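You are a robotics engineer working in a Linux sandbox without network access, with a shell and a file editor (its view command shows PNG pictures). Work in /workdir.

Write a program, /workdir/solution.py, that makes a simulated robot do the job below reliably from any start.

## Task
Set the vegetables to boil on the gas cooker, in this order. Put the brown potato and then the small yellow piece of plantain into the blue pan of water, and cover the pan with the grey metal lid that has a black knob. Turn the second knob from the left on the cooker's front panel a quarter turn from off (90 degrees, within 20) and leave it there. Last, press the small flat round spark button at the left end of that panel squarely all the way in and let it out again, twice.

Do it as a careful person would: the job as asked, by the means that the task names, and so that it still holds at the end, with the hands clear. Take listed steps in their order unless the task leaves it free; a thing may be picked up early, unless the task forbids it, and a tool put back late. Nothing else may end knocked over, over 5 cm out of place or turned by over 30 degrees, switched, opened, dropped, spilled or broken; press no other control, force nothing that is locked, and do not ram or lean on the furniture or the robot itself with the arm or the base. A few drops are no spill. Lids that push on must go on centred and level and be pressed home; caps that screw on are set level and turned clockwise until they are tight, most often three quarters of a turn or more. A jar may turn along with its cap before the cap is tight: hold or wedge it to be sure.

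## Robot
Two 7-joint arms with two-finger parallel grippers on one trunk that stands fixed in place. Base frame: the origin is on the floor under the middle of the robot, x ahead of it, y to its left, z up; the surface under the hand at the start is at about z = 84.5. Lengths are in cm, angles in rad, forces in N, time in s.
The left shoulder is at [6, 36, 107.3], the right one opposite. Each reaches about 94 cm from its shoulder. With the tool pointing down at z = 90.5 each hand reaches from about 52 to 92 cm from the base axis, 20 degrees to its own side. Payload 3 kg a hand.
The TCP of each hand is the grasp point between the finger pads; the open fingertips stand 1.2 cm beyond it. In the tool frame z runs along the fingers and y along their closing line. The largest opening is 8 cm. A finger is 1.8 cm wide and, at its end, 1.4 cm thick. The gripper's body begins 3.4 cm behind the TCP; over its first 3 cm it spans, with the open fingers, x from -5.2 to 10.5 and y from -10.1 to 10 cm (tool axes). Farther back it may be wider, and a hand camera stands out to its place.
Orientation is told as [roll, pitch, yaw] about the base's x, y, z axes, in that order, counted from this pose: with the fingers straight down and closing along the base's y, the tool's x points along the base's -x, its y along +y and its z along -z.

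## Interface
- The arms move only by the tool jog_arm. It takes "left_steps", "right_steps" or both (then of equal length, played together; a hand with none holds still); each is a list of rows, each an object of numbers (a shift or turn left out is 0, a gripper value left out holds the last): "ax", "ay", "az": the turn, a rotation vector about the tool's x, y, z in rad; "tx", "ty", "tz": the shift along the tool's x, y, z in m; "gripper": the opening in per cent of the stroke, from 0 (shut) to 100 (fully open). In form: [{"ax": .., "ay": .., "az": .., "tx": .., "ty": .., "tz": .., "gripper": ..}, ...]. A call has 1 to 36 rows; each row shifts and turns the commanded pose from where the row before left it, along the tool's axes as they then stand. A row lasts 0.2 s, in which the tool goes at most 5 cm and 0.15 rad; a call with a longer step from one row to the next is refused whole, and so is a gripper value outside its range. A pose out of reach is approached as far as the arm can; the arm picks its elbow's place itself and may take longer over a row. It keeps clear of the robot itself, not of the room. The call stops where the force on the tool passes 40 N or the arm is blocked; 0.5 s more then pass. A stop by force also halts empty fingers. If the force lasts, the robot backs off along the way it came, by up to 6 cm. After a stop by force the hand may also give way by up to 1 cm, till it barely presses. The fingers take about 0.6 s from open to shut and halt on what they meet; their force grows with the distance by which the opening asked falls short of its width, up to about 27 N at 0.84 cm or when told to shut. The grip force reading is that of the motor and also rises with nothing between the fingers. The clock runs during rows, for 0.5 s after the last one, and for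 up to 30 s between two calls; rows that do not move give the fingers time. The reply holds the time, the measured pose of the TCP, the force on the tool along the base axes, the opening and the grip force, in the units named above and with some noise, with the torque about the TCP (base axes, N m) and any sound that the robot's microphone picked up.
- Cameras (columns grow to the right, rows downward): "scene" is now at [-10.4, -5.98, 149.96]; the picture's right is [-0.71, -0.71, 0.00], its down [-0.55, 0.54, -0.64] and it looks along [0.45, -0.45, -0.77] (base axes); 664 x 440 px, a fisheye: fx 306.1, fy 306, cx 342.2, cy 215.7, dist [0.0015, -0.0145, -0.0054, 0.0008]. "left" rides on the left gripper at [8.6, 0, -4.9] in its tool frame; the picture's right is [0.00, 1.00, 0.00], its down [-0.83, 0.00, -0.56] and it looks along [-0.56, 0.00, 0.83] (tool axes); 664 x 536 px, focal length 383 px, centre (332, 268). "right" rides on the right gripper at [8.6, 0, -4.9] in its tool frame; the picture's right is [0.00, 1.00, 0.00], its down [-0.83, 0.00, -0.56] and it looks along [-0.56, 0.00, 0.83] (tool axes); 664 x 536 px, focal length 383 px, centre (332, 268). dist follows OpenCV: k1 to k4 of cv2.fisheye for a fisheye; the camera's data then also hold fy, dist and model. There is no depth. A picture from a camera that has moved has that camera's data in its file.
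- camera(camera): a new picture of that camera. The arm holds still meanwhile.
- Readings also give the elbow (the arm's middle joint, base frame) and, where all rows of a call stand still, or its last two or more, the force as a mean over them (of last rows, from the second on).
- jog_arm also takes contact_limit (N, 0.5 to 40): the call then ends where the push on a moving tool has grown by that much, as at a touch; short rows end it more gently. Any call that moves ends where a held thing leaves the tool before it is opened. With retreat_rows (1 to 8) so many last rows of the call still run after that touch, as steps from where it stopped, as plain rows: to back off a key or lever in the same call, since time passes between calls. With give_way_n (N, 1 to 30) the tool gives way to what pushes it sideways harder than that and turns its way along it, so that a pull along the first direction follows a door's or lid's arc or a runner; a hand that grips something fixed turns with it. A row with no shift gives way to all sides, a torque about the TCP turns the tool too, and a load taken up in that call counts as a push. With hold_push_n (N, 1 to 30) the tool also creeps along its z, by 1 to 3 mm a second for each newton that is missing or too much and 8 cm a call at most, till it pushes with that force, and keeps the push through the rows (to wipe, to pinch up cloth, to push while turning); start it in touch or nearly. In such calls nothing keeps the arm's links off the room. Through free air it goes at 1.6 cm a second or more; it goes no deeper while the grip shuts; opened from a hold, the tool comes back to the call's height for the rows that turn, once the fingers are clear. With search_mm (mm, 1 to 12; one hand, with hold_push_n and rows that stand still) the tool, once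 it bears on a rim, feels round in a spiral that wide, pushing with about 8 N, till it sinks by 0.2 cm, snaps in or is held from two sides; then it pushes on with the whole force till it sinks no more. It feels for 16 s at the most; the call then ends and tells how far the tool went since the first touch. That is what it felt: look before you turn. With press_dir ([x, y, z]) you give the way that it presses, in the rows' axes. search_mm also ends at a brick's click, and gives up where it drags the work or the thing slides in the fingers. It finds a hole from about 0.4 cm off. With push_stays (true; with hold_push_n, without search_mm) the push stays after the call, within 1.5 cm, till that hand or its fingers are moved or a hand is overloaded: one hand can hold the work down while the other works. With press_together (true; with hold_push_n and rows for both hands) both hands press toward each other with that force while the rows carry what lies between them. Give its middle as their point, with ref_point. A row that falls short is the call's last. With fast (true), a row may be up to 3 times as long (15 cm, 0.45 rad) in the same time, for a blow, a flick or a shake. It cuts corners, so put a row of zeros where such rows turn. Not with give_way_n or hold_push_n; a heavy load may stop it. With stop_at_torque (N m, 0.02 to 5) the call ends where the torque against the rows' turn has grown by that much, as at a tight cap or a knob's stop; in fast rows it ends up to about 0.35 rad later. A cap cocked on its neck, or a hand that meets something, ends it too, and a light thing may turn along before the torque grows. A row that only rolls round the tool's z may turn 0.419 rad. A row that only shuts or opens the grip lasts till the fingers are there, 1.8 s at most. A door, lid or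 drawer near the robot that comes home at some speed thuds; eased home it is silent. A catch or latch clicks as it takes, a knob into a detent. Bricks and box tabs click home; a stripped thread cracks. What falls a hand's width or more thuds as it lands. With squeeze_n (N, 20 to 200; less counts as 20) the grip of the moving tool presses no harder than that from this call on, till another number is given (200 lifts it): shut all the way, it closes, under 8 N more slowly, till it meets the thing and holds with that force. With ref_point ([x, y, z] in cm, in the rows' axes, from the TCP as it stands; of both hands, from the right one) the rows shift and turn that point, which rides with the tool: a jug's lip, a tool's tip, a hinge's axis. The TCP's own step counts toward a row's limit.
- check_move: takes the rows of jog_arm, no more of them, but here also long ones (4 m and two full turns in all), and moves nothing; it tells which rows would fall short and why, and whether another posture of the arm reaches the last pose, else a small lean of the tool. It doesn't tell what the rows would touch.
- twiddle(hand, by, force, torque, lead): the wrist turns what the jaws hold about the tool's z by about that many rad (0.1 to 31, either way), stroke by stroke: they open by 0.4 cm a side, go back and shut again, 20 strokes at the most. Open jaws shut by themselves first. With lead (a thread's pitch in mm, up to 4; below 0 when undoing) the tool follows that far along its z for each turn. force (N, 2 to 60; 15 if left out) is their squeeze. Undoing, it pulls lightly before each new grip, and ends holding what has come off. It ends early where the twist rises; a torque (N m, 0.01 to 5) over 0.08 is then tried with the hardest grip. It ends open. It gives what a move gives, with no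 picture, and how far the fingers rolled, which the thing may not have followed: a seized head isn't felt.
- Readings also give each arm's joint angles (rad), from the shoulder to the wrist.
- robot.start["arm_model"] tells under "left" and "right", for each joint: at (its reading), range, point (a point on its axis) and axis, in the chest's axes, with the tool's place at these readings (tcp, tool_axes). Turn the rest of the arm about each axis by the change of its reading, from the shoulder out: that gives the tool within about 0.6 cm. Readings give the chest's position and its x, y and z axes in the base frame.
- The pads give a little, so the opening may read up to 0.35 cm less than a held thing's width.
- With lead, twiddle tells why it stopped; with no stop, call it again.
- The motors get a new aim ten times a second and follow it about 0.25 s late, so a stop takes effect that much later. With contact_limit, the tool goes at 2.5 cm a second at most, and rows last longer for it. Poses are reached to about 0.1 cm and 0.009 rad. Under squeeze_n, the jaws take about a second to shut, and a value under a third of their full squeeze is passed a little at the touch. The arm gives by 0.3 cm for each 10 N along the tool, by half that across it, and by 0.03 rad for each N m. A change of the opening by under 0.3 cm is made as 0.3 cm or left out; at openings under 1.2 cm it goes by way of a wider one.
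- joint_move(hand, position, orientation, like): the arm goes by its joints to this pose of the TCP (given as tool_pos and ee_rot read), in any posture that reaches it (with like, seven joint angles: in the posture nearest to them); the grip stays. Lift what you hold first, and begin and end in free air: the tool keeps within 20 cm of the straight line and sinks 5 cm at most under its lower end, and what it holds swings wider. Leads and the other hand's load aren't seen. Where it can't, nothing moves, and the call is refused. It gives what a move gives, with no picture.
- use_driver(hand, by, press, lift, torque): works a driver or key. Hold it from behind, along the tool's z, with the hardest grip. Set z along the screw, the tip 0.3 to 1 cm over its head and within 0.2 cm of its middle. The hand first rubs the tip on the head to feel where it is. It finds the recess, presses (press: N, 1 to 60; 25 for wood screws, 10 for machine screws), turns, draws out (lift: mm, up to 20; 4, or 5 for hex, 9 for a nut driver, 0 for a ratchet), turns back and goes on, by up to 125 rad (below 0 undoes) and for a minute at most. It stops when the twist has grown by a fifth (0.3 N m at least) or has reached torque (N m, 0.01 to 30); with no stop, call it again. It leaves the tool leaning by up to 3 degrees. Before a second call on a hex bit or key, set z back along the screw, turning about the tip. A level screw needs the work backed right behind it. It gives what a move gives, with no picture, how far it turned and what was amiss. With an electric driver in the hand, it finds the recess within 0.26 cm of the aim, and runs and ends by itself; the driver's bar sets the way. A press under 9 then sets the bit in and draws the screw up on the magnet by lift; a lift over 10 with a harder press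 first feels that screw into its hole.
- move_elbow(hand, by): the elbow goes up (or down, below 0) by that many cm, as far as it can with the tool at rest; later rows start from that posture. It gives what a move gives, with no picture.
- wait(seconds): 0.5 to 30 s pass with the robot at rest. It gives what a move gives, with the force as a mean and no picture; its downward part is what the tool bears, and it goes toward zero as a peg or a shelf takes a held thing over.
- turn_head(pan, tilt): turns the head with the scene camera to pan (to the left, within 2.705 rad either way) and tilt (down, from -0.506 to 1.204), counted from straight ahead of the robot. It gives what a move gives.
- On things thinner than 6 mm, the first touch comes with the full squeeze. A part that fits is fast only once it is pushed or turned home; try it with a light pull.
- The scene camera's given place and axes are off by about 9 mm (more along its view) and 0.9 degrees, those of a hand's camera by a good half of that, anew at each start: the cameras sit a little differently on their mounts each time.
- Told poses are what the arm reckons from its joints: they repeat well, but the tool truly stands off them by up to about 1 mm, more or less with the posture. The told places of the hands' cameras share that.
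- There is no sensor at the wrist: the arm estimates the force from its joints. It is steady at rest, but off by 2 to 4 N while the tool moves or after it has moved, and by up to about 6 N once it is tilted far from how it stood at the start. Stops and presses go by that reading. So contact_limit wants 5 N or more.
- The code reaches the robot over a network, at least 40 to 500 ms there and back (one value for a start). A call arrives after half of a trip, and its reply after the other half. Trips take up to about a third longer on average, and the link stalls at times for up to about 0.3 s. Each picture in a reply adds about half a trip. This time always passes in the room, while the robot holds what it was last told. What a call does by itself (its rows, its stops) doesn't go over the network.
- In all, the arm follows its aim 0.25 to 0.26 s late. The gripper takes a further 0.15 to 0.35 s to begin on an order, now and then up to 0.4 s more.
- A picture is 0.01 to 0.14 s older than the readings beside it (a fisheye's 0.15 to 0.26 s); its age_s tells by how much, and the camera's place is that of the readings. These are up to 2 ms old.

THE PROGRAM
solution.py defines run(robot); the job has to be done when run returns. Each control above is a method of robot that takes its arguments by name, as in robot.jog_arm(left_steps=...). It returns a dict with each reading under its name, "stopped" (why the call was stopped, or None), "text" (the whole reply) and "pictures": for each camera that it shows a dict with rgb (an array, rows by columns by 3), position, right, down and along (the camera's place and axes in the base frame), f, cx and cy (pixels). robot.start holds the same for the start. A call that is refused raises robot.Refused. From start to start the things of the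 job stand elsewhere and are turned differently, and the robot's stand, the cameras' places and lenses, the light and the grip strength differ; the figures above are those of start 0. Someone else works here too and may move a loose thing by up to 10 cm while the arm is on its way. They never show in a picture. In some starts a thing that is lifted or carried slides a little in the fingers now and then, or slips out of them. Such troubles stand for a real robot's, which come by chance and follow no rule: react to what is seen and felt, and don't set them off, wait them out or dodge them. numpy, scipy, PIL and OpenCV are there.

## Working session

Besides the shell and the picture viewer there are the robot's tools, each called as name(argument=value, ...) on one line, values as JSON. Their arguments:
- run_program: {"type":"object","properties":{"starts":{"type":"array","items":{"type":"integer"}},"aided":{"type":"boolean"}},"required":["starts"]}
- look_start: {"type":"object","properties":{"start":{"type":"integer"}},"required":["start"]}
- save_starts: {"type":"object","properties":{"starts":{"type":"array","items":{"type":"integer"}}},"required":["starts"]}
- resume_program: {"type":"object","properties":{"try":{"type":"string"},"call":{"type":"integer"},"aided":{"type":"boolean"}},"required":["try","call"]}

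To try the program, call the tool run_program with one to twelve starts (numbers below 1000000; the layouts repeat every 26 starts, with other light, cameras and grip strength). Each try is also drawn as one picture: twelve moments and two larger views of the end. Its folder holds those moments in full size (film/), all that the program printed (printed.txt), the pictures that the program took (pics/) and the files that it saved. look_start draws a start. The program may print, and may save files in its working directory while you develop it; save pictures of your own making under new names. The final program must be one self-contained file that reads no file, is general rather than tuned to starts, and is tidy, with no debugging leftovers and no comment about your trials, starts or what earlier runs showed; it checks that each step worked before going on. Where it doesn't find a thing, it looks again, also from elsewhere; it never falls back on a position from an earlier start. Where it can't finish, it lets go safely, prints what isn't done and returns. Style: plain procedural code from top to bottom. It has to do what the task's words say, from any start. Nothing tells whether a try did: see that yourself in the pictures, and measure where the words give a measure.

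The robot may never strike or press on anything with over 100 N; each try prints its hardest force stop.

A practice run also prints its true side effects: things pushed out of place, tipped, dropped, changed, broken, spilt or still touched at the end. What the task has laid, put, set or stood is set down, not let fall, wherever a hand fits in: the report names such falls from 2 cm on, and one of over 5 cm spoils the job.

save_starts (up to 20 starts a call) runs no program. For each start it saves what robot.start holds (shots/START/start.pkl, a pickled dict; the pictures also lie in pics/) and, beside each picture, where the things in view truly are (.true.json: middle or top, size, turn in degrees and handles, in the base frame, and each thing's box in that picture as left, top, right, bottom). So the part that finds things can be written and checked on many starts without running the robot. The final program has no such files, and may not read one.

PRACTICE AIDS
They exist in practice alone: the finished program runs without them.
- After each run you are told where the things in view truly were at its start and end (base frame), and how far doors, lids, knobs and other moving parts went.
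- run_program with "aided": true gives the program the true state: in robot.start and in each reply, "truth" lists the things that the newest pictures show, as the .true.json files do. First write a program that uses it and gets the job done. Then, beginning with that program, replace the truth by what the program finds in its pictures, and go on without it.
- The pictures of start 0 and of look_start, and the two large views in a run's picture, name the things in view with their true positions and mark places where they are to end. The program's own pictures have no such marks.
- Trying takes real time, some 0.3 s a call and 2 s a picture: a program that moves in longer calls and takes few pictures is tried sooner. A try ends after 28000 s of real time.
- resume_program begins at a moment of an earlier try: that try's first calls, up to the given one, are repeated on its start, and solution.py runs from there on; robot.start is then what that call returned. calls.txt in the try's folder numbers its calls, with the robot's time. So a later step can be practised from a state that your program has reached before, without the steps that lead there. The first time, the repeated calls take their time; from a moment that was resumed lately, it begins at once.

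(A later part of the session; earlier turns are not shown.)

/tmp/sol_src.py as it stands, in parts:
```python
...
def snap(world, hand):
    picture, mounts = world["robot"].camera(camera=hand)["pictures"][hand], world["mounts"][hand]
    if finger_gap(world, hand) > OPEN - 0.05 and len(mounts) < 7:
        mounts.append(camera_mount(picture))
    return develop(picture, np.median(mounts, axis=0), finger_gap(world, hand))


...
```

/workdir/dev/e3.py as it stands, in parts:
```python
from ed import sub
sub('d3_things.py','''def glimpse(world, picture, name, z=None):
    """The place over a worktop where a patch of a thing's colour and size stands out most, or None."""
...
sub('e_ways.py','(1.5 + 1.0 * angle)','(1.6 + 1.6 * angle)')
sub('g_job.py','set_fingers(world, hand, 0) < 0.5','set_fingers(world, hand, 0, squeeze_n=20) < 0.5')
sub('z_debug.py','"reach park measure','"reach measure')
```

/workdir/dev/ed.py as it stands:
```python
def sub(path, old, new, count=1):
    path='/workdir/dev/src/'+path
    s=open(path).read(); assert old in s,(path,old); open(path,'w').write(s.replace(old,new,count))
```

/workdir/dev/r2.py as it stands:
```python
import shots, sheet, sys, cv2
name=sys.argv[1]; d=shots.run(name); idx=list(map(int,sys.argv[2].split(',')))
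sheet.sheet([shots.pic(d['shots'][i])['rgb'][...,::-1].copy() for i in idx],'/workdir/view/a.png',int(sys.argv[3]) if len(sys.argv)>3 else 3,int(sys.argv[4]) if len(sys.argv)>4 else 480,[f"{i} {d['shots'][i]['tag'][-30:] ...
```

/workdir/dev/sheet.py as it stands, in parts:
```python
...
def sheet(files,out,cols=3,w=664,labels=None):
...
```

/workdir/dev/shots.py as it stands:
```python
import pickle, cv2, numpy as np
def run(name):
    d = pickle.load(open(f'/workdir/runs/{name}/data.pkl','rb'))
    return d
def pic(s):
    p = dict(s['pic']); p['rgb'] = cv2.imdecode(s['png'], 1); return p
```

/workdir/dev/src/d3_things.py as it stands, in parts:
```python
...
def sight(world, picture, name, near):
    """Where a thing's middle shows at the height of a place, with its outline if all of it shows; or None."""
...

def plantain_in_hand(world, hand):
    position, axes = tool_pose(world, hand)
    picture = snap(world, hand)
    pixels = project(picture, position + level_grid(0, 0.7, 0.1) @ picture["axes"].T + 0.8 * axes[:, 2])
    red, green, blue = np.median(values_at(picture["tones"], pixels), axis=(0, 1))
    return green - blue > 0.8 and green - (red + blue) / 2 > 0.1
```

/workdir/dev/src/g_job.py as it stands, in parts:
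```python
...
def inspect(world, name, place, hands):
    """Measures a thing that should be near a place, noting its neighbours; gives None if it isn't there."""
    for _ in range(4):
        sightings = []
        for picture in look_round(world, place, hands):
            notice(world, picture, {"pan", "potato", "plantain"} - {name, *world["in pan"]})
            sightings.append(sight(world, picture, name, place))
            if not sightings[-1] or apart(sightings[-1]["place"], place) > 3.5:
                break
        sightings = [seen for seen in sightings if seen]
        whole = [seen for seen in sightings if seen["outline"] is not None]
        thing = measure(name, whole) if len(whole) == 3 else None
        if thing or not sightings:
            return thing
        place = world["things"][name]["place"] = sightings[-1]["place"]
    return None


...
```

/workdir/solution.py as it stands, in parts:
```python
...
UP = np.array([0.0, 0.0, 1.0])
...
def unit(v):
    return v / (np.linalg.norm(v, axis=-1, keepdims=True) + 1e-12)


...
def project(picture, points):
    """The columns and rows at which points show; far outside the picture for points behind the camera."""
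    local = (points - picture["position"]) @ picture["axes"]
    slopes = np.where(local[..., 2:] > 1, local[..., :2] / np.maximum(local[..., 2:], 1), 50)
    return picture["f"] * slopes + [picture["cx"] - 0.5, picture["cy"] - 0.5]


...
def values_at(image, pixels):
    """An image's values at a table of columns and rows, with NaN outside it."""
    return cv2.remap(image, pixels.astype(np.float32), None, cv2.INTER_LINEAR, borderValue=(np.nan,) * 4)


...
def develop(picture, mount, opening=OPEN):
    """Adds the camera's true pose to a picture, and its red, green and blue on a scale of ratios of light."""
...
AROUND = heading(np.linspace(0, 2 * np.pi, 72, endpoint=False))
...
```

```bash
cd /workdir; ls runs/076_start13 runs/076_start13/pics | head -80; grep -n "lid" runs/076_start13/log.txt | cut -c1-220 | head -70
```

```text
runs/076_start13:
calls.txt
data.pkl
film
film.png
log.txt
pics
printed.txt
solution.py

runs/076_start13/pics:
000_left.json
000_left.png
000_right.json
000_right.png
000_scene.json
000_scene.png
007_right.json
007_right.png
009_right.json
009_right.png
014_right.json
014_right.png
016_right.json
016_right.png
019_right.json
019_right.png
030_right.json
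030_right.png
032_right.json
032_right.png
034_right.json
034_right.png
037_right.json
037_right.png
040_right.json
040_right.png
048_right.json
048_right.png
058_right.json
058_right.png
060_right.json
060_right.png
062_right.json
062_right.png
068_right.json
068_right.png
071_right.json
071_right.png
073_right.json
073_right.png
076_right.json
076_right.png
079_right.json
079_right.png
085_right.json
085_right.png
088_right.json
088_right.png
090_right.json
090_right.png
091_right.json
091_right.png
101_right.json
101_right.png
103_right.json
103_right.png
105_right.json
105_right.png
109_right.json
109_right.png
111_right.json
111_right.png
113_right.json
113_right.png
116_right.json
116_right.png
119_right.json
119_right.png
126_right.json
6:   = glimpse lid -> None cpu 0.1
9:   = glimpse lid -> None cpu 0.1
16:   = glimpse lid -> None cpu 0.0
20:   = glimpse lid -> [26.24, -17.5, 91.7] cpu 0.0
186:   = glimpse lid -> [26.19, -17.38, 91.7] cpu 0.0
187:   = sight lid -> {'place': [26.33, -17.22, 91.7]} cpu 0.0
191:   = glimpse lid -> [26.12, -17.56, 91.7] cpu 0.0
192:   = sight lid -> {'place': [26.27, -17.41, 91.7]} cpu 0.0
196:   = glimpse lid -> [26.19, -17.44, 91.7] cpu 0.0
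197:   = sight lid -> {'place': [26.3, -17.17, 91.7]} cpu 0.0
198:   = measure lid -> {'place': [26.3, -17.26, 91.56], 'closing': None} cpu 0.0
199:95 t139 jog_a r move_lid>take>reach>jog [22.5, -17.3, 98.9] w 7.98 0.1 F [-2.0, 2.8, 0.0] 
201:96 pic 29 right cover_pan>move_lid>take>still_there>snap
202:   = glimpse lid -> [24.66, -17.0, 91.56] cpu 0.0
203:   = sight lid -> {'place': [25.2, -17.09, 91.56]} cpu 0.0
204:   = still_there right lid -> True cpu 0.0
205:97 t140 jog_a r move_lid>take>set_fingers [22.5, -17.2, 98.9] w 5.47 0.0 F [-1.9, 2.9, 0.0] 
206:98 t141 jog_a r move_lid>take>jog [23.9, -17.2, 96.2] w 5.47 0.2 F [0.3, 0.4, 0.1] 
207:99 pic 30 right cover_pan>move_lid>take>still_there>snap
208:   = glimpse lid -> None cpu 0.0
209:   = sight lid -> None cpu 0.0
210:   = still_there right lid -> False cpu 0.0
211:100 t142 jog_a r move_lid>take>release>set_fingers [23.9, -17.2, 96.2] w 6.46 0.0 F [-0.8, 1.1, -0.3] 
212:101 t143 jog_a r move_lid>take>release>jog [22.4, -17.2, 98.8] w 6.46 0.2 F [0.1, 0.0, 0.6] 
213:102 t144 jog_a r move_lid>take>release>set_fingers [22.4, -17.2, 98.9] w 7.98 0.1 F [0.1, 0.2, 0.8] 
219:   = glimpse lid -> [26.25, -17.35, 91.56] cpu 0.0
220:   = sight lid -> {'place': [26.3, -17.2, 91.56]} cpu 0.0
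224:   = glimpse lid -> [26.41, -17.25, 91.56] cpu 0.0
225:   = sight lid -> {'place': [26.26, -17.2, 91.56]} cpu 0.0
229:   = glimpse lid -> [26.28, -17.21, 91.56] cpu 0.0
230:   = sight lid -> {'place': [26.34, -17.13, 91.56]} cpu 0.0
231:   = measure lid -> {'place': [26.3, -17.18, 91.69], 'closing': None} cpu 0.0
250:117 t181 joint r move_lid>take>reach>travel [6.7, -14.7, 124.4] w 7.98 0.0 F [-1.3, 1.4, -1.1] 
251:118 t184 joint r move_lid>take>reach>travel [4.4, -17.2, 137.3] w 7.98 0.0 F [-3.3, 0.9, -1.6] 
252:119 t185 joint r move_lid>take>reach>travel [9.7, -16.0, 137.8] w 7.98 0.0 F [-2.7, -0.2, -1.6] 
253:120 t187 joint r move_lid>take>reach>travel [17.4, -21.0, 123.3] w 7.98 0.0 F [-1.1, 1.1, -0.4] 
254:121 t188 joint r move_lid>take>reach>travel [22.4, -17.3, 98.9] w 7.98 0.0 F [-1.3, 1.4, -0.1] 
256:122 pic 37 right cover_pan>move_lid>take>still_there>snap
257:   = glimpse lid -> None cpu 0.0
258:   = sight lid -> None cpu 0.0
259:   = still_there right lid -> False cpu 0.0
265:   = glimpse lid -> [26.34, -17.26, 91.69] cpu 0.0
266:   = sight lid -> {'place': [26.31, -17.2, 91.69]} cpu 0.0
270:   = glimpse lid -> [26.4, -17.15, 91.69] cpu 0.0
271:   = sight lid -> {'place': [26.27, -17.22, 91.69]} cpu 0.0
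275:   = glimpse lid -> [26.25, -17.16, 91.69] cpu 0.0
276:   = sight lid -> {'place': [26.3, -17.16, 91.69]} cpu 0.0
277:   = measure lid -> {'place': [26.29, -17.19, 91.75], 'closing': None} cpu 0.0
296:137 t229 jog_a r move_lid>take>reach>jog [22.5, -17.2, 99.1] w 7.98 0.0 F [-1.2, 1.8, 1.0] 
298:138 pic 44 right cover_pan>move_lid>take>still_there>snap
299:   = glimpse lid -> None cpu 0.0
300:   = sight lid -> None cpu 0.0
301:   = still_there right lid -> False cpu 0.0
307:   = glimpse lid -> [26.33, -17.17, 91.75] cpu 0.0
308:   = sight lid -> {'place': [26.32, -17.18, 91.75]} cpu 0.0
312:   = glimpse lid -> [26.18, -17.09, 91.75] cpu 0.0
313:   = sight lid -> {'place': [26.26, -17.31, 91.75]} cpu 0.0
317:   = glimpse lid -> [26.4, -17.07, 91.75] cpu 0.0
318:   = sight lid -> {'place': [26.23, -17.11, 91.75]} cpu 0.0
319:   = measure lid -> {'place': [26.27, -17.2, 91.6], 'closing': None} cpu 0.0
338:153 t269 jog_a r move_lid>take>reach>jog [22.5, -17.1, 98.9] w 7.98 0.1 F [-1.8, 0.9, -1.2] 
340:154 pic 51 right cover_pan>move_lid>take>still_there>snap
341:   = glimpse lid -> None cpu 0.0
342:   = sight lid -> None cpu 0.0
343:   = still_there right lid -> False cpu 0.0
349:   = glimpse lid -> [26.36, -17.18, 91.6] cpu 0.0
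350:   = sight lid -> {'place': [26.29, -17.22, 91.6]} cpu 0.0
354:   = glimpse lid -> [26.21, -17.1, 91.6] cpu 0.0
355:   = sight lid -> {'place': [26.29, -17.2, 91.6]} cpu 0.0
359:   = glimpse lid -> [26.18, -17.18, 91.6] cpu 0.0
```

```bash
cd /workdir/dev; python r2.py 076_start13 26,28,29,30,37,44 3 560
```

```text
(no output)
```

View /workdir/view/a.png

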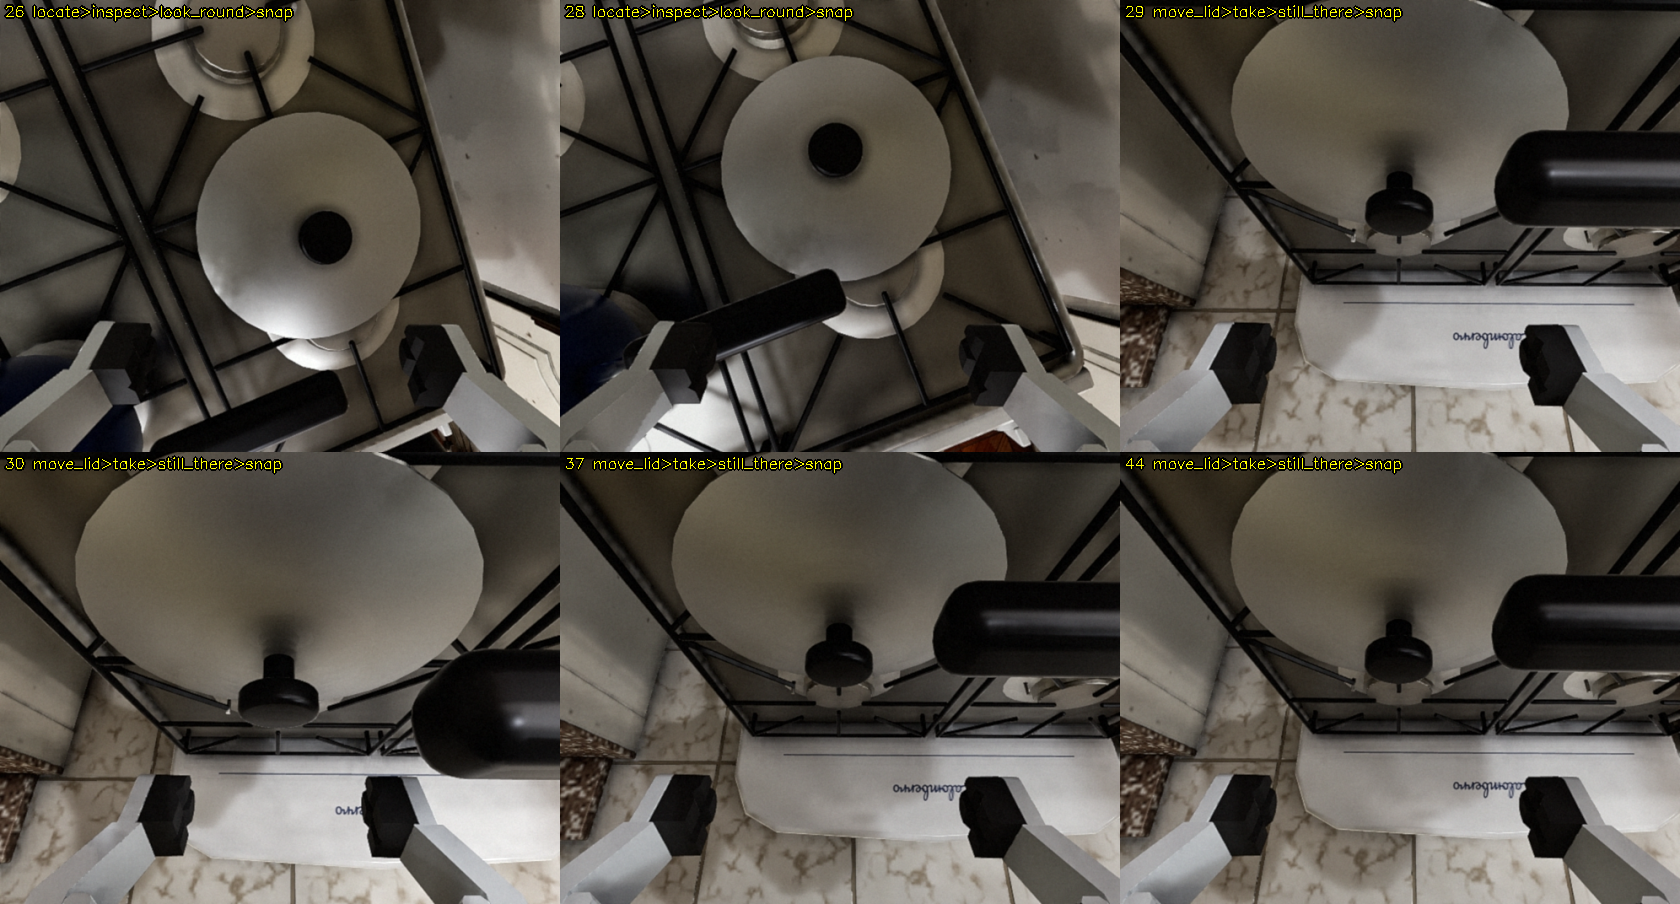

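```bash
cd /workdir/dev; cat shots.py; cat ev.sh; cat mk.sh; ls; ls ../runs | tr '\n' ' '
```

```text
import pickle, cv2, numpy as np
def run(name):
    d = pickle.load(open(f'/workdir/runs/{name}/data.pkl','rb'))
    return d
def pic(s):
    p = dict(s['pic']); p['rgb'] = cv2.imdecode(s['png'], 1); return p
#!/bin/bash
# unusual events of a run
for d in /workdir/runs/$1_start*; do L=$d/log.txt; echo "== $(basename $d) joint $(grep -c ' joint ' $L) pics $(grep -c ' pic ' $L) measures $(grep -c '= measure' $L) takes $(grep -c 'take>set_fingers.*w [0-9.]* 2\|close_gently \[' $L) $(tail -1 $d/printed.txt | cut -c1-80)"; grep "STOP\|REFUSED\|thud\|reach -> None\|measure.* -> None\|sight.* -> None\|read_panel -> None\|-> False\|search>" $L | grep -v "move_lid>carry>jog.*as much as was asked\| joint .*search>" | sed 's/the commanded pose is now.*//; s/stopped in //' | cut -c1-${2:-210} | head -${3:-12}; done
#!/bin/bash
cd /workdir/dev/src
out=/workdir/solution.py
for f in "$@"; do cat $f; echo; echo; done | cat -s > /dev/null
python - "$@" <<'P'
import sys
open('/workdir/solution.py','w').write("\n\n\n".join(open(f).read().strip("\n") for f in sys.argv[1:])+"\n")
P
python -m pyflakes $out 2>/dev/null || python -m py_compile $out
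all.sh
ba.py
cal6.pkl
data.py
e1.py
e2.py
e3.py
ed.py
ev.sh
fake.py
geo.py
lib.py
map1.py
map2.py
map3.py
mk.sh
parts
potato_hull.npy
queue.txt
r1.py
r2.py
r3.py
sheet.py
shots.py
src
t1.py
t10.py
t11.py
t12.py
t13.py
t13b.py
t14.py
t15.py
t16.py
t17.py
t18.py
t19.py
t2.py
t20.py
t21.py
t22.py
t23.py
t24.py
t3.py
t4.py
t5.py
t6.py
t7.py
t8.py
t9.py
tab.py
v1.py
v10.py
v11.py
v12.py
v13.py
v14.py
v2.py
v3.py
v4.py
v5.py
v6.py
v7.py
v8.py
v9.py
002_start1 004_start3 005_start6 006_start6 007_start12 007_start18 007_start6 008_start24 008_start6 008_start7 009_start24 010_start0 010_start13 010_start16 011_start16 012_start0 012_start13 012_start16 012_start19 013_start16 014_start16 015_start16 016_start0 017_start16 018_start16 019_start16 020_start0 021_start13 022_start0 022_start1 022_start11 022_start19 022_start36 022_start4 023_start19 026_start19 027_start0 027_start2 028_start0 028_start19 028_start2 028_start27 029_start11 029_start12 029_start13 029_start16 029_start26 029_start36 029_start4 029_start9 030_start16 031_start16 032_start16 033_start16 034_start16 035_start0 036_start0 037_start16 038_start0 039_start16 040_start0 041_start16 042_start0 043_start16 044_start16 045_start16 046_start0 047_start16 048_start16 049_start104 049_start16 049_start36 049_start42 049_start52 049_start68 049_start78 049_start9 050_start36 051_start36 052_start36 053_start36 054_start36 055_start36 056_start36 057_start36 058_start36 059_start36 060_start36 061_start68 062_start36 063_start36 064_start36 065_start36 066_start36 067_start36 068_start36 069_start36 070_start36 071_start36 072_start16 073_start16 074_start16 075_start16 076_start13 076_start3 076_start5 076_start6 076_start7 076_start8 
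```

```bash
cd /workdir/dev; cat lib.py; cat > t25.py <<'E'
import shots, glob, os, sys, numpy as np
sys.path.insert(0,'/workdir')
from solution import *
def contrast(picture, place, r=1.0):
    light = picture["tones"].mean(2)
    knob, lid = (values_at(light, project(picture, place + (radius * AROUND - drop * UP)[None])) for radius, drop in ((r, 0), (4.5, 2.2)))
    return np.nanpercentile(lid, 35) - np.nanpercentile(knob, 90)
for d in sorted(glob.glob('/workdir/runs/02[789]_*')+glob.glob('/workdir/runs/076_*')):
    n=os.path.basename(d)
    try: D=shots.run(n)
    except Exception as e: continue
    for i,s in enumerate(D['shots']):
        if 'move_lid>take>still_there' in s['tag']:
            h=s['hand']; p=develop(shots.pic(s), np.median(s['state']['mounts'][h],axis=0), s['r'][h+'_gripper_width'])
            pl=s['state']['things']['lid']['place']
            line=unit(pl-p['position'])
            row=[contrast(p,pl)]
            for dist in (0.4,1,1.5,2.5,4,7,10):
                row.append(np.nanmax([contrast(p,pl+dist*w) for w in AROUND[::6]]))
            print(n,i,'slant %2.0f'%np.degrees(np.arccos(-line[2])),np.round(row,1), 'min@0.4 %.1f'%np.nanmin([contrast(p,pl+.4*w) for w in AROUND[::6]]))
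E
OMP_NUM_THREADS=1 python t25.py 2>&1 | grep -v Warn | tail -60
```

```text
import sys, types
def build(*files):
    m = types.ModuleType("sol"); src = "\n\n".join(open("/workdir/dev/src/" + f).read() for f in files)
    open("/tmp/sol_src.py", "w").write(src)
    exec(compile(src, "/tmp/sol_src.py", "exec"), m.__dict__); return m
  return _nanquantile_unchecked(
027_start0 27 slant 34 [ 2.4  2.4  1.7  0.8  0.3 -0.1 -0.2  0.9] min@0.4 1.0
027_start0 28 slant 41 [ 2.2  2.2  2.2  0.7  0.3  0.1 -0.4  0.4] min@0.4 1.1
027_start2 27 slant 26 [ 2.5  2.5  1.4  0.5  0.2 -0.   0.  -0.1] min@0.4 2.3
027_start2 28 slant 33 [ 2.3  2.3  1.8  0.7  0.4 -0.   0.3  1. ] min@0.4 2.1
027_start2 33 slant 26 [ 2.4  2.4  1.4  0.6  0.2  0.   0.  -0.1] min@0.4 2.2
027_start2 34 slant 33 [2.3 2.3 1.7 0.6 0.4 0.  0.1 1.2] min@0.4 2.2
027_start2 39 slant 26 [ 2.4  2.4  1.3  0.5  0.2 -0.   0.   2.1] min@0.4 2.3
027_start2 40 slant 33 [2.3 2.3 1.7 0.7 0.5 0.  0.2 1. ] min@0.4 2.0
028_start0 27 slant 34 [ 2.4  2.5  1.8  1.1  0.5 -0.1 -0.2  1. ] min@0.4 1.3
028_start0 28 slant 41 [ 2.3  2.3  2.2  1.   0.6 -0.1 -0.2  0.5] min@0.4 1.3
028_start19 29 slant 33 [2.1 2.1 2.2 0.9 0.4 0.2 0.2 0.9] min@0.4 1.6
028_start19 30 slant 39 [1.8 1.9 2.  0.7 0.4 0.2 0.9 0.8] min@0.4 1.5
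028_start2 27 slant 25 [ 2.3  2.4  1.1  0.5  0.3  0.1 -0.2  0.8] min@0.4 2.1
028_start2 28 slant 33 [2.  2.2 1.1 0.5 0.3 0.  0.3 0.8] min@0.4 1.6
028_start27 31 slant 32 [ 2.3  2.4  1.5  0.8  0.2 -0.  -0.1  0.7] min@0.4 2.1
028_start27 36 slant 32 [ 2.3  2.4  1.3  0.5  0.1  0.  -0.2  0.1] min@0.4 2.2
028_start27 37 slant 39 [ 2.1  2.2  2.1  0.3 -0.   0.2 -0.1  0.4] min@0.4 1.9
029_start11 29 slant 23 [ 2.5  2.5  1.1  0.3  0.1 -0.   0.3  0.4] min@0.4 2.4
029_start11 30 slant 31 [ 2.4  2.5  1.4  0.8  0.2 -0.   0.6  1. ] min@0.4 2.3
029_start12 29 slant 33 [2.3 2.3 1.4 0.5 0.3 0.1 0.  0.5] min@0.4 2.0
029_start12 30 slant 41 [2.  2.1 1.8 0.4 0.1 0.2 0.2 0.5] min@0.4 1.5
029_start16 35 slant 16 [ 2.5  2.6  0.6  0.2  0.1 -0.2 -0.2  0.2] min@0.4 2.4
029_start16 36 slant 23 [ 2.5  2.6  0.8  0.4  0.1 -0.2  0.6  0.4] min@0.4 2.4
029_start26 29 slant 31 [ 2.6  2.6  1.6  0.9  0.3 -0.1 -0.   1.1] min@0.4 2.5
029_start26 30 slant 38 [ 2.4  2.4  1.7  0.9  0.6 -0.  -0.   1.5] min@0.4 1.5
029_start36 28 slant 32 [ 2.4  2.5  1.7  0.9  0.3 -0.2  0.1  1. ] min@0.4 2.3
029_start36 29 slant 38 [ 2.3  2.4  2.   0.7  0.3 -0.1 -0.3  1.5] min@0.4 1.8
029_start4 28 slant 34 [ 1.6  1.9  1.1  0.4  0.1  0.1 -0.2  0. ] min@0.4 1.5
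029_start4 29 slant 42 [ 1.3  1.4  1.6  0.1 -0.   0.1  0.2  0.7] min@0.4 0.9
029_start9 34 slant 34 [ 1.   1.3  1.6  0.3  0.2  0.1 -0.4  1.1] min@0.4 0.7
029_start9 35 slant 42 [ 0.3  0.7  1.2 -0.2 -0.3  0.2  0.7  0.2] min@0.4 -0.2
076_start13 29 slant 61 [ 1.5  1.6  1.8  1.2 -0.   0.  -0.   0.5] min@0.4 0.8
076_start13 30 slant 68 [ 1.1  1.2  1.5  1.7 -0.2 -0.   1.3  0.5] min@0.4 0.8
076_start13 37 slant 62 [ 1.5  1.6  1.7  2.   0.1 -0.   0.  -0. ] min@0.4 1.3
076_start13 44 slant 61 [1.5 1.7 1.7 1.9 0.1 0.  0.  0.1] min@0.4 1.3
076_start13 51 slant 61 [1.6 1.7 1.8 1.6 0.1 0.1 0.1 0.1] min@0.4 0.7
076_start13 58 slant 62 [ 1.4  1.6  1.7  1.9  0.1  0.   0.  -0. ] min@0.4 1.4
076_start13 65 slant 61 [1.6 1.7 1.8 2.  0.1 0.1 0.1 0.1] min@0.4 0.8
076_start13 66 slant 68 [1.2 1.2 1.3 1.5 0.  0.3 1.4 1.1] min@0.4 0.9
076_start13 73 slant 61 [1.6 1.7 1.8 1.4 0.1 0.1 0.  0.1] min@0.4 0.7
076_start3 27 slant 34 [2.2 2.3 1.6 0.4 0.1 0.  0.3 0.8] min@0.4 1.4
076_start3 28 slant 41 [ 2.1  2.3  2.1  0.4  0.1 -0.1  0.2  0.7] min@0.4 1.2
076_start5 28 slant 32 [2.4 2.5 2.  0.8 0.4 0.1 0.1 1. ] min@0.4 2.3
076_start5 29 slant 39 [2.3 2.4 1.8 0.5 0.4 0.1 0.2 0.7] min@0.4 2.2
076_start6 27 slant 34 [ 1.7  1.9  1.3  0.2  0.1  0.1 -0.4  1.2] min@0.4 1.5
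076_start6 28 slant 42 [ 0.9  1.2  1.2 -0.3 -0.3  0.3  0.7  0.6] min@0.4 0.6
076_start7 27 slant 31 [ 1.8  1.9  1.7  0.5  0.2  0.2 -0.3  1.1] min@0.4 1.5
076_start7 28 slant 38 [1.2 1.5 1.6 0.1 0.  0.3 0.1 0.9] min@0.4 0.9
076_start8 27 slant 33 [2.2 2.3 1.4 0.6 0.4 0.1 0.1 0.7] min@0.4 1.7
076_start8 28 slant 41 [1.9 2.2 1.4 0.5 0.3 0.2 0.2 0.6] min@0.4 1.4
```

```bash
cd /workdir/dev; cat > t26.py <<'E'
import shots, sheet, sys, cv2
ims=[];lab=[]
for n,i in [('029_start9',34),('029_start9',35),('076_start6',28),('076_start7',28),('029_start4',29),('027_start0',28)]:
    d=shots.run(n); ims.append(shots.pic(d['shots'][i])['rgb'][...,::-1].copy()); lab.append(f'{n} {i}')
sheet.sheet(ims,'/workdir/view/a.png',3,500,lab)
E
python t26.py
```

```text
(no output)
```

View /workdir/view/a.png

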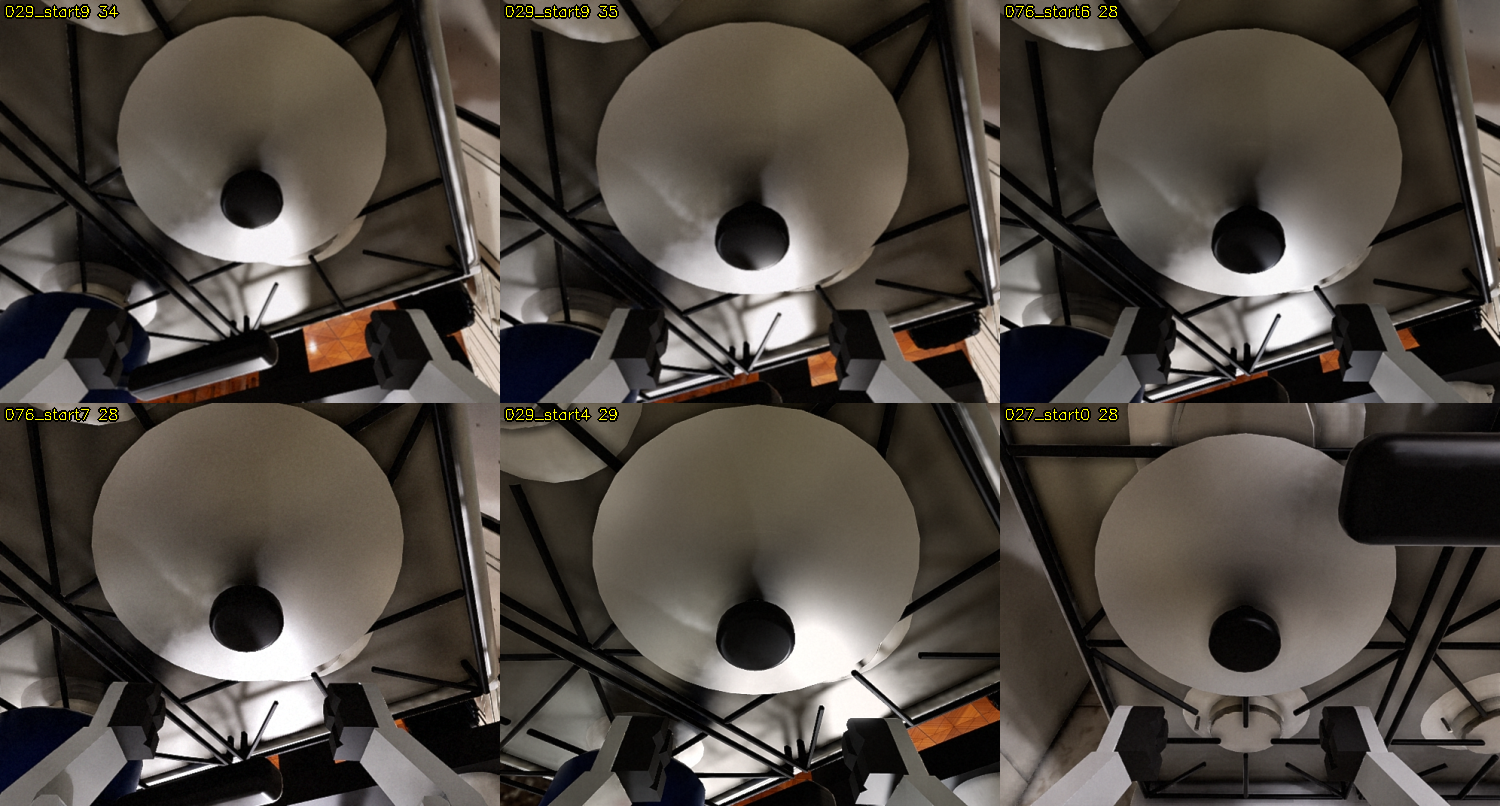

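```bash
cd /workdir/dev; sed -i 's/np.nanpercentile(lid, 35) - np.nanpercentile(knob, 90)/np.nanpercentile(lid, 40) - np.nanpercentile(knob, 75)/; s/for dist in (0.4,1,1.5,2.5,4,7,10)/for dist in (0.4,1,1.5,2,2.5,4,6,8,10)/; s/AROUND\[::6\]/AROUND[::3]/g' t25.py; OMP_NUM_THREADS=1 python t25.py 2>&1 | grep -v Warn | tail -60 | awk 'NR%2==0 || /start13/'
```

```text
027_start0 27 slant 34 [ 2.5  2.5  2.1  1.1  0.7  0.5  0.  -0.2  2.1  1.5] min@0.4 2.3
027_start2 27 slant 26 [ 2.6  2.6  1.5  0.7  0.4  0.3  0.  -0.4  1.1  0.9] min@0.4 2.5
027_start2 33 slant 26 [ 2.5  2.5  1.5  0.7  0.4  0.3  0.  -0.3  1.1  0.9] min@0.4 2.4
027_start2 39 slant 26 [ 2.5  2.5  1.5  0.7  0.4  0.3  0.  -0.3  1.1  2.5] min@0.4 2.4
028_start0 27 slant 34 [ 2.4  2.5  2.1  1.1  0.7  0.5 -0.  -0.   0.6  1.7] min@0.4 2.4
028_start19 29 slant 33 [2.2 2.2 2.2 1.1 0.6 0.5 0.3 0.2 1.2 1.1] min@0.4 2.0
028_start2 27 slant 25 [ 2.5  2.5  1.6  0.6  0.4  0.3  0.1 -0.1  0.6  1.3] min@0.4 2.3
028_start27 31 slant 32 [2.4 2.5 1.9 0.9 0.5 0.3 0.2 0.2 0.6 1.6] min@0.4 2.3
028_start27 37 slant 39 [2.3 2.5 2.4 1.3 0.7 0.6 0.3 0.1 2.1 1.3] min@0.4 2.1
029_start11 30 slant 31 [ 2.5  2.6  1.7  0.9  0.6  0.3  0.  -0.1  0.9  1.6] min@0.4 2.4
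029_start12 30 slant 41 [2.2 2.3 2.4 1.3 0.7 0.5 0.3 0.6 2.1 0.7] min@0.4 1.8
029_start16 36 slant 23 [ 2.6  2.6  1.7  0.4  0.3  0.2  0.  -0.1  0.8  1.8] min@0.4 2.5
029_start26 30 slant 38 [2.4 2.5 2.1 1.2 0.8 0.6 0.1 0.  0.7 1.7] min@0.4 2.4
029_start36 29 slant 38 [2.4 2.5 2.4 1.3 1.  0.7 0.1 0.  2.  1.7] min@0.4 2.3
029_start4 29 slant 42 [1.6 1.7 1.8 0.8 0.4 0.3 0.2 0.2 0.7 1.3] min@0.4 1.3
029_start9 35 slant 42 [0.9 1.2 1.6 0.8 0.5 0.2 0.3 0.2 2.3 0.9] min@0.4 0.6
076_start13 29 slant 61 [1.6 1.7 2.  2.1 0.7 0.2 0.1 1.6 0.5 0.6] min@0.4 1.5
076_start13 30 slant 68 [1.3 1.4 2.  2.4 0.8 0.1 0.2 0.2 1.7 2.2] min@0.4 1.2
076_start13 37 slant 62 [1.6 1.8 1.9 2.1 1.9 0.4 0.1 1.6 0.5 0.6] min@0.4 1.4
076_start13 44 slant 61 [1.7 1.8 1.9 2.  1.6 0.4 0.1 1.6 0.5 0.5] min@0.4 1.5
076_start13 51 slant 61 [1.8 1.8 2.  2.2 0.7 0.2 0.2 1.6 0.7 0.6] min@0.4 1.6
076_start13 58 slant 62 [1.6 1.7 1.9 2.  1.5 0.4 0.1 1.5 0.7 0.6] min@0.4 1.4
076_start13 65 slant 61 [1.8 1.8 2.  2.2 1.  0.2 0.2 1.6 0.5 0.6] min@0.4 1.6
076_start13 66 slant 68 [1.2 1.3 1.6 2.1 2.4 0.3 0.5 0.2 1.8 1.3] min@0.4 1.1
076_start13 73 slant 61 [1.8 1.8 2.  2.1 0.5 0.3 0.2 1.6 0.6 0.6] min@0.4 1.6
076_start3 27 slant 34 [2.3 2.4 1.9 1.  0.5 0.4 0.2 0.8 1.2 0.9] min@0.4 2.0
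076_start5 28 slant 32 [2.5 2.5 2.4 1.2 0.8 0.6 0.2 0.8 1.2 1.1] min@0.4 2.4
076_start6 27 slant 34 [2.2 2.3 2.  0.9 0.5 0.4 0.2 0.  0.7 1.3] min@0.4 2.0
076_start7 27 slant 31 [ 2.2  2.2  2.1  0.8  0.4  0.3  0.2 -0.   0.8  1.4] min@0.4 2.0
076_start8 27 slant 33 [2.4 2.4 1.9 0.8 0.6 0.5 0.3 0.7 0.8 1.2] min@0.4 2.1
```

```bash
cd /workdir/dev; python - <<'E'
from ed import sub
sub('d3_things.py','''def plantain_in_hand(''','''def knob_from_aside(picture, place):
    """Whether a picture from low down is black at a place, as the lid's knob is, and bright where the lid would be."""
    knob, lid = (values_at(picture["tones"].mean(2), project(picture, place + radius * AROUND[None] - drop * UP))
                 for radius, drop in ((1.0, 0.0), (4.5, 2.2)))
    return unit(picture["position"] - place)[2] < 0.68 and np.nanpercentile(lid, 40) - np.percentile(knob, 75) > 0.8


def plantain_in_hand(''')
sub('g_job.py','''    place = world["things"][name]["place"]
    seen = sight(world, snap(world, hand), name, place)
''','''    place, picture = world["things"][name]["place"], snap(world, hand)
    if name == "lid" and knob_from_aside(picture, place):
        return True
    seen = sight(world, picture, name, place)
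''')
E
grep -n "close_gently\|take>" ../runs/076_start3/log.txt | cut -c1-260 | sed -n 1,60p
```

```text
66:32 t59 jog_a l take>reach>jog [36.0, 42.2, 99.6] w 7.99 0.1 F [0.5, -0.6, 1.0] 
68:33 pic 6 left put_in_pan>take>still_there>snap
72:34 t61 jog_a l take>set_fingers [36.0, 42.2, 99.6] w 7.99 0.2 F [0.8, -0.5, 0.9] 
73:35 t62 jog_a l take>jog [37.4, 41.7, 96.0] w 7.99 0.1 F [0.3, 0.7, 1.9] 
74:36 pic 7 left put_in_pan>take>still_there>snap
78:37 t66 jog_a l take>jog [38.9, 40.9, 91.2] w 7.99 0.0 F [0.0, 0.4, 1.7] 
79:38 t68 jog_a l take>set_fingers [38.9, 40.9, 91.2] w 5.64 42.6 F [0.9, 1.0, 1.2] 
80:39 t69 jog_a l take>jog [38.9, 40.9, 92.0] w 5.64 42.8 F [0.4, 0.8, -0.3] 
148:83 t138 joint l take>reach>travel [2.0, 31.1, 96.5] w 7.99 0.1 F [1.4, 0.2, 1.7] 
149:84 t139 joint l take>reach>travel [7.5, 40.1, 96.7] w 7.99 0.0 F [0.7, -0.7, 2.3] 
150:85 t140 joint l take>reach>travel [9.9, 34.7, 100.2] w 7.99 0.0 F [0.3, 0.9, 0.0] 
152:86 pic 15 left put_in_pan>take>still_there>snap
156:87 t142 jog_a l take>set_fingers [9.8, 34.7, 100.2] w 6.0 0.1 F [0.3, 1.2, 0.5] 
157:88 t143 jog_a l take>jog [9.9, 34.6, 96.2] w 6.0 0.2 F [-0.2, 0.7, 1.4] 
158:89 pic 16 left put_in_pan>take>still_there>snap
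162:90 t146 jog_a l take>jog [9.9, 34.6, 91.1] w 6.0 0.1 F [0.4, 0.6, 0.5] 
163:91 t148 jog_a l take>close_gently>set_fingers [9.9, 34.6, 91.2] w 3.1 0.1 F [0.5, 0.5, 0.2] STOP stopped in row 1 (left hand): the held thing left the tool; the commanded pose is now the measured one
164:92 t150 wait l take>close_gently [9.9, 34.6, 91.2] w 3.1 0.1 F [0.5, 0.5, 0.3] 
165:93 t152 jog_a l take>close_gently>set_fingers [9.9, 34.6, 91.2] w 2.38 16.4 F [0.5, 0.6, 0.4] 
166:94 t153 wait l take>close_gently [9.9, 34.6, 91.2] w 2.38 16.7 F [0.5, 0.5, 0.3] 
167:95 t154 jog_a l take>jog [9.9, 34.7, 92.0] w 2.38 16.1 F [-0.1, 0.4, 1.1] 
168:96 pic 17 left put_in_pan>take>holds>plantain_in_hand>snap
230:131 t209 jog_a r move_lid>take>reach>jog [26.1, -17.4, 100.0] w 7.99 0.1 F [0.8, 0.6, -0.2] 
232:132 pic 27 right cover_pan>move_lid>take>still_there>snap
236:133 t210 jog_a r move_lid>take>set_fingers [26.1, -17.4, 100.0] w 5.5 0.1 F [1.3, 0.3, 0.2] 
237:134 t211 jog_a r move_lid>take>jog [26.1, -17.3, 97.1] w 5.5 0.1 F [1.0, -1.7, 0.4] 
238:135 pic 28 right cover_pan>move_lid>take>still_there>snap
242:136 t214 jog_a r move_lid>take>jog [26.0, -17.4, 91.9] w 5.5 0.0 F [0.3, -0.1, 0.5] 
243:137 t215 jog_a r move_lid>take>set_fingers [26.0, -17.4, 91.9] w 3.22 43.2 F [0.0, -0.2, 0.5] 
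244:138 t217 jog_a r move_lid>take>jog [26.1, -17.4, 92.9] w 3.22 42.7 F [-0.3, 0.5, -0.4] 
```

```bash
cd /workdir/dev; cat src/x_exp9.py; cat ../runs/076_start3/printed.txt | cut -c1-300; sed -n 84,96p ../runs/076_start3/calls.txt | cut -c1-250
```

```text
import os, fcntl, time, numpy as np
def run(robot):
    try:
        with open("/workdir/dev/queue.txt", "r+") as f:
            fcntl.flock(f, fcntl.LOCK_EX); L = f.read().split("\n"); v = L[0]; f.seek(0); f.truncate(); f.write("\n".join(L[1:]))
    except Exception as e:
        print("no queue", e); return
    H = "right" if robot.start["right_gripper_width"] < 7 else "left"
    def rd(r): return f"{r[H+'_gripper_width']}/{r[H+'_grip_force']}" + ("!" if r["stopped"] else "")
    T = [robot.start["time"]]; out = [v, "=>"]
    def log(r): out.append(f"{r['time']-T[0]:.1f}s {rd(r)};"); T[0] = r["time"]; return r
    def row(w): return {"gripper": w / 8 * 100}
    def g(*ws, **k): return log(robot.jog_arm(**{H + "_steps": [row(w) if w is not None else {} for w in ws]}, **k))
    def wait(s=1.0): return log(robot.wait(seconds=s))
    def tw(**k):
        r = log(robot.twiddle(hand=H, **k)); out.append(r["text"][:300].replace("\n", "|")); return r
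    def sleep(s): time.sleep(s)
    def y(d): return log(robot.jog_arm(**{H + "_steps": [{"ty": d / 300}] * 3}))
    exec(v, locals())
    print(*out)
All steps are done.
84 139.2 s joint_move
85 140.4 s joint_move
86 140.5 s camera
87 141.8 s jog_arm
88 142.8 s jog_arm
89 142.8 s camera
90 146.2 s jog_arm
91 148.2 s jog_arm
92 149.6 s wait
93 151.5 s jog_arm
94 152.9 s wait
95 153.9 s jog_arm
96 153.9 s camera
```

```bash
cd /workdir/dev; python r2.py 076_start3 12,14,15,16,17,18 3 520; sed -n 128,170p ../runs/076_start3/log.txt | cut -c1-200 | grep -v "joint\|glimpse"
```

```text
   = reach -> {'hand': 'left', 'cost': 1.0, 'total': 1.88} cpu 1.0
77 t132 jog_a l locate>inspect>look_round>jog [6.7, 37.0, 100.6] w 7.99 0.1 F [1.0, -0.3, 1.7] 
78 pic 12 left put_in_pan>locate>inspect>look_round>snap
   = pan_rim -> None cpu 0.0
   = sight plantain -> {'place': [9.79, 34.53, 89.9]} cpu 0.1
79 t134 jog_a l locate>inspect>look_round>jog [10.9, 29.5, 100.7] w 7.99 0.0 F [1.1, 1.0, 2.0] 
80 pic 13 left put_in_pan>locate>inspect>look_round>snap
   = pan_rim -> None cpu 0.0
   = sight plantain -> {'place': [9.74, 34.73, 89.9]} cpu 0.1
81 t136 jog_a l locate>inspect>look_round>jog [2.4, 29.6, 99.7] w 7.99 0.1 F [1.6, -0.1, 3.6] 
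82 pic 14 left put_in_pan>locate>inspect>look_round>snap
   = pan_rim -> None cpu 0.0
   = sight plantain -> {'place': [10.06, 34.85, 89.9]} cpu 0.1
   = measure plantain -> {'place': [9.88, 34.69, 90.25], 'closing': None} cpu 0.0
   = reach -> {'hand': 'left', 'firm': True, 'cost': 0.05, 'total': 0.87} cpu 0.2
86 pic 15 left put_in_pan>take>still_there>snap
   = sight plantain -> {'place': [9.76, 34.92, 90.25]} cpu 0.1
   = still_there left plantain -> True cpu 0.1
87 t142 jog_a l take>set_fingers [9.8, 34.7, 100.2] w 6.0 0.1 F [0.3, 1.2, 0.5] 
88 t143 jog_a l take>jog [9.9, 34.6, 96.2] w 6.0 0.2 F [-0.2, 0.7, 1.4] 
89 pic 16 left put_in_pan>take>still_there>snap
   = sight plantain -> {'place': [9.76, 34.95, 90.25]} cpu 0.1
   = still_there left plantain -> True cpu 0.1
90 t146 jog_a l take>jog [9.9, 34.6, 91.1] w 6.0 0.1 F [0.4, 0.6, 0.5] 
91 t148 jog_a l take>close_gently>set_fingers [9.9, 34.6, 91.2] w 3.1 0.1 F [0.5, 0.5, 0.2] STOP stopped in row 1 (left hand): the held thing left the tool; the commanded pose is now the measured one
92 t150 wait l take>close_gently [9.9, 34.6, 91.2] w 3.1 0.1 F [0.5, 0.5, 0.3] 
93 t152 jog_a l take>close_gently>set_fingers [9.9, 34.6, 91.2] w 2.38 16.4 F [0.5, 0.6, 0.4] 
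94 t153 wait l take>close_gently [9.9, 34.6, 91.2] w 2.38 16.7 F [0.5, 0.5, 0.3] 
95 t154 jog_a l take>jog [9.9, 34.7, 92.0] w 2.38 16.1 F [-0.1, 0.4, 1.1] 
96 pic 17 left put_in_pan>take>holds>plantain_in_hand>snap
   = plantain_in_hand left -> True cpu 0.0
97 t155 jog_a l carry>jog [9.8, 34.8, 97.2] w 2.38 16.1 F [0.2, 0.9, -0.3] 
```

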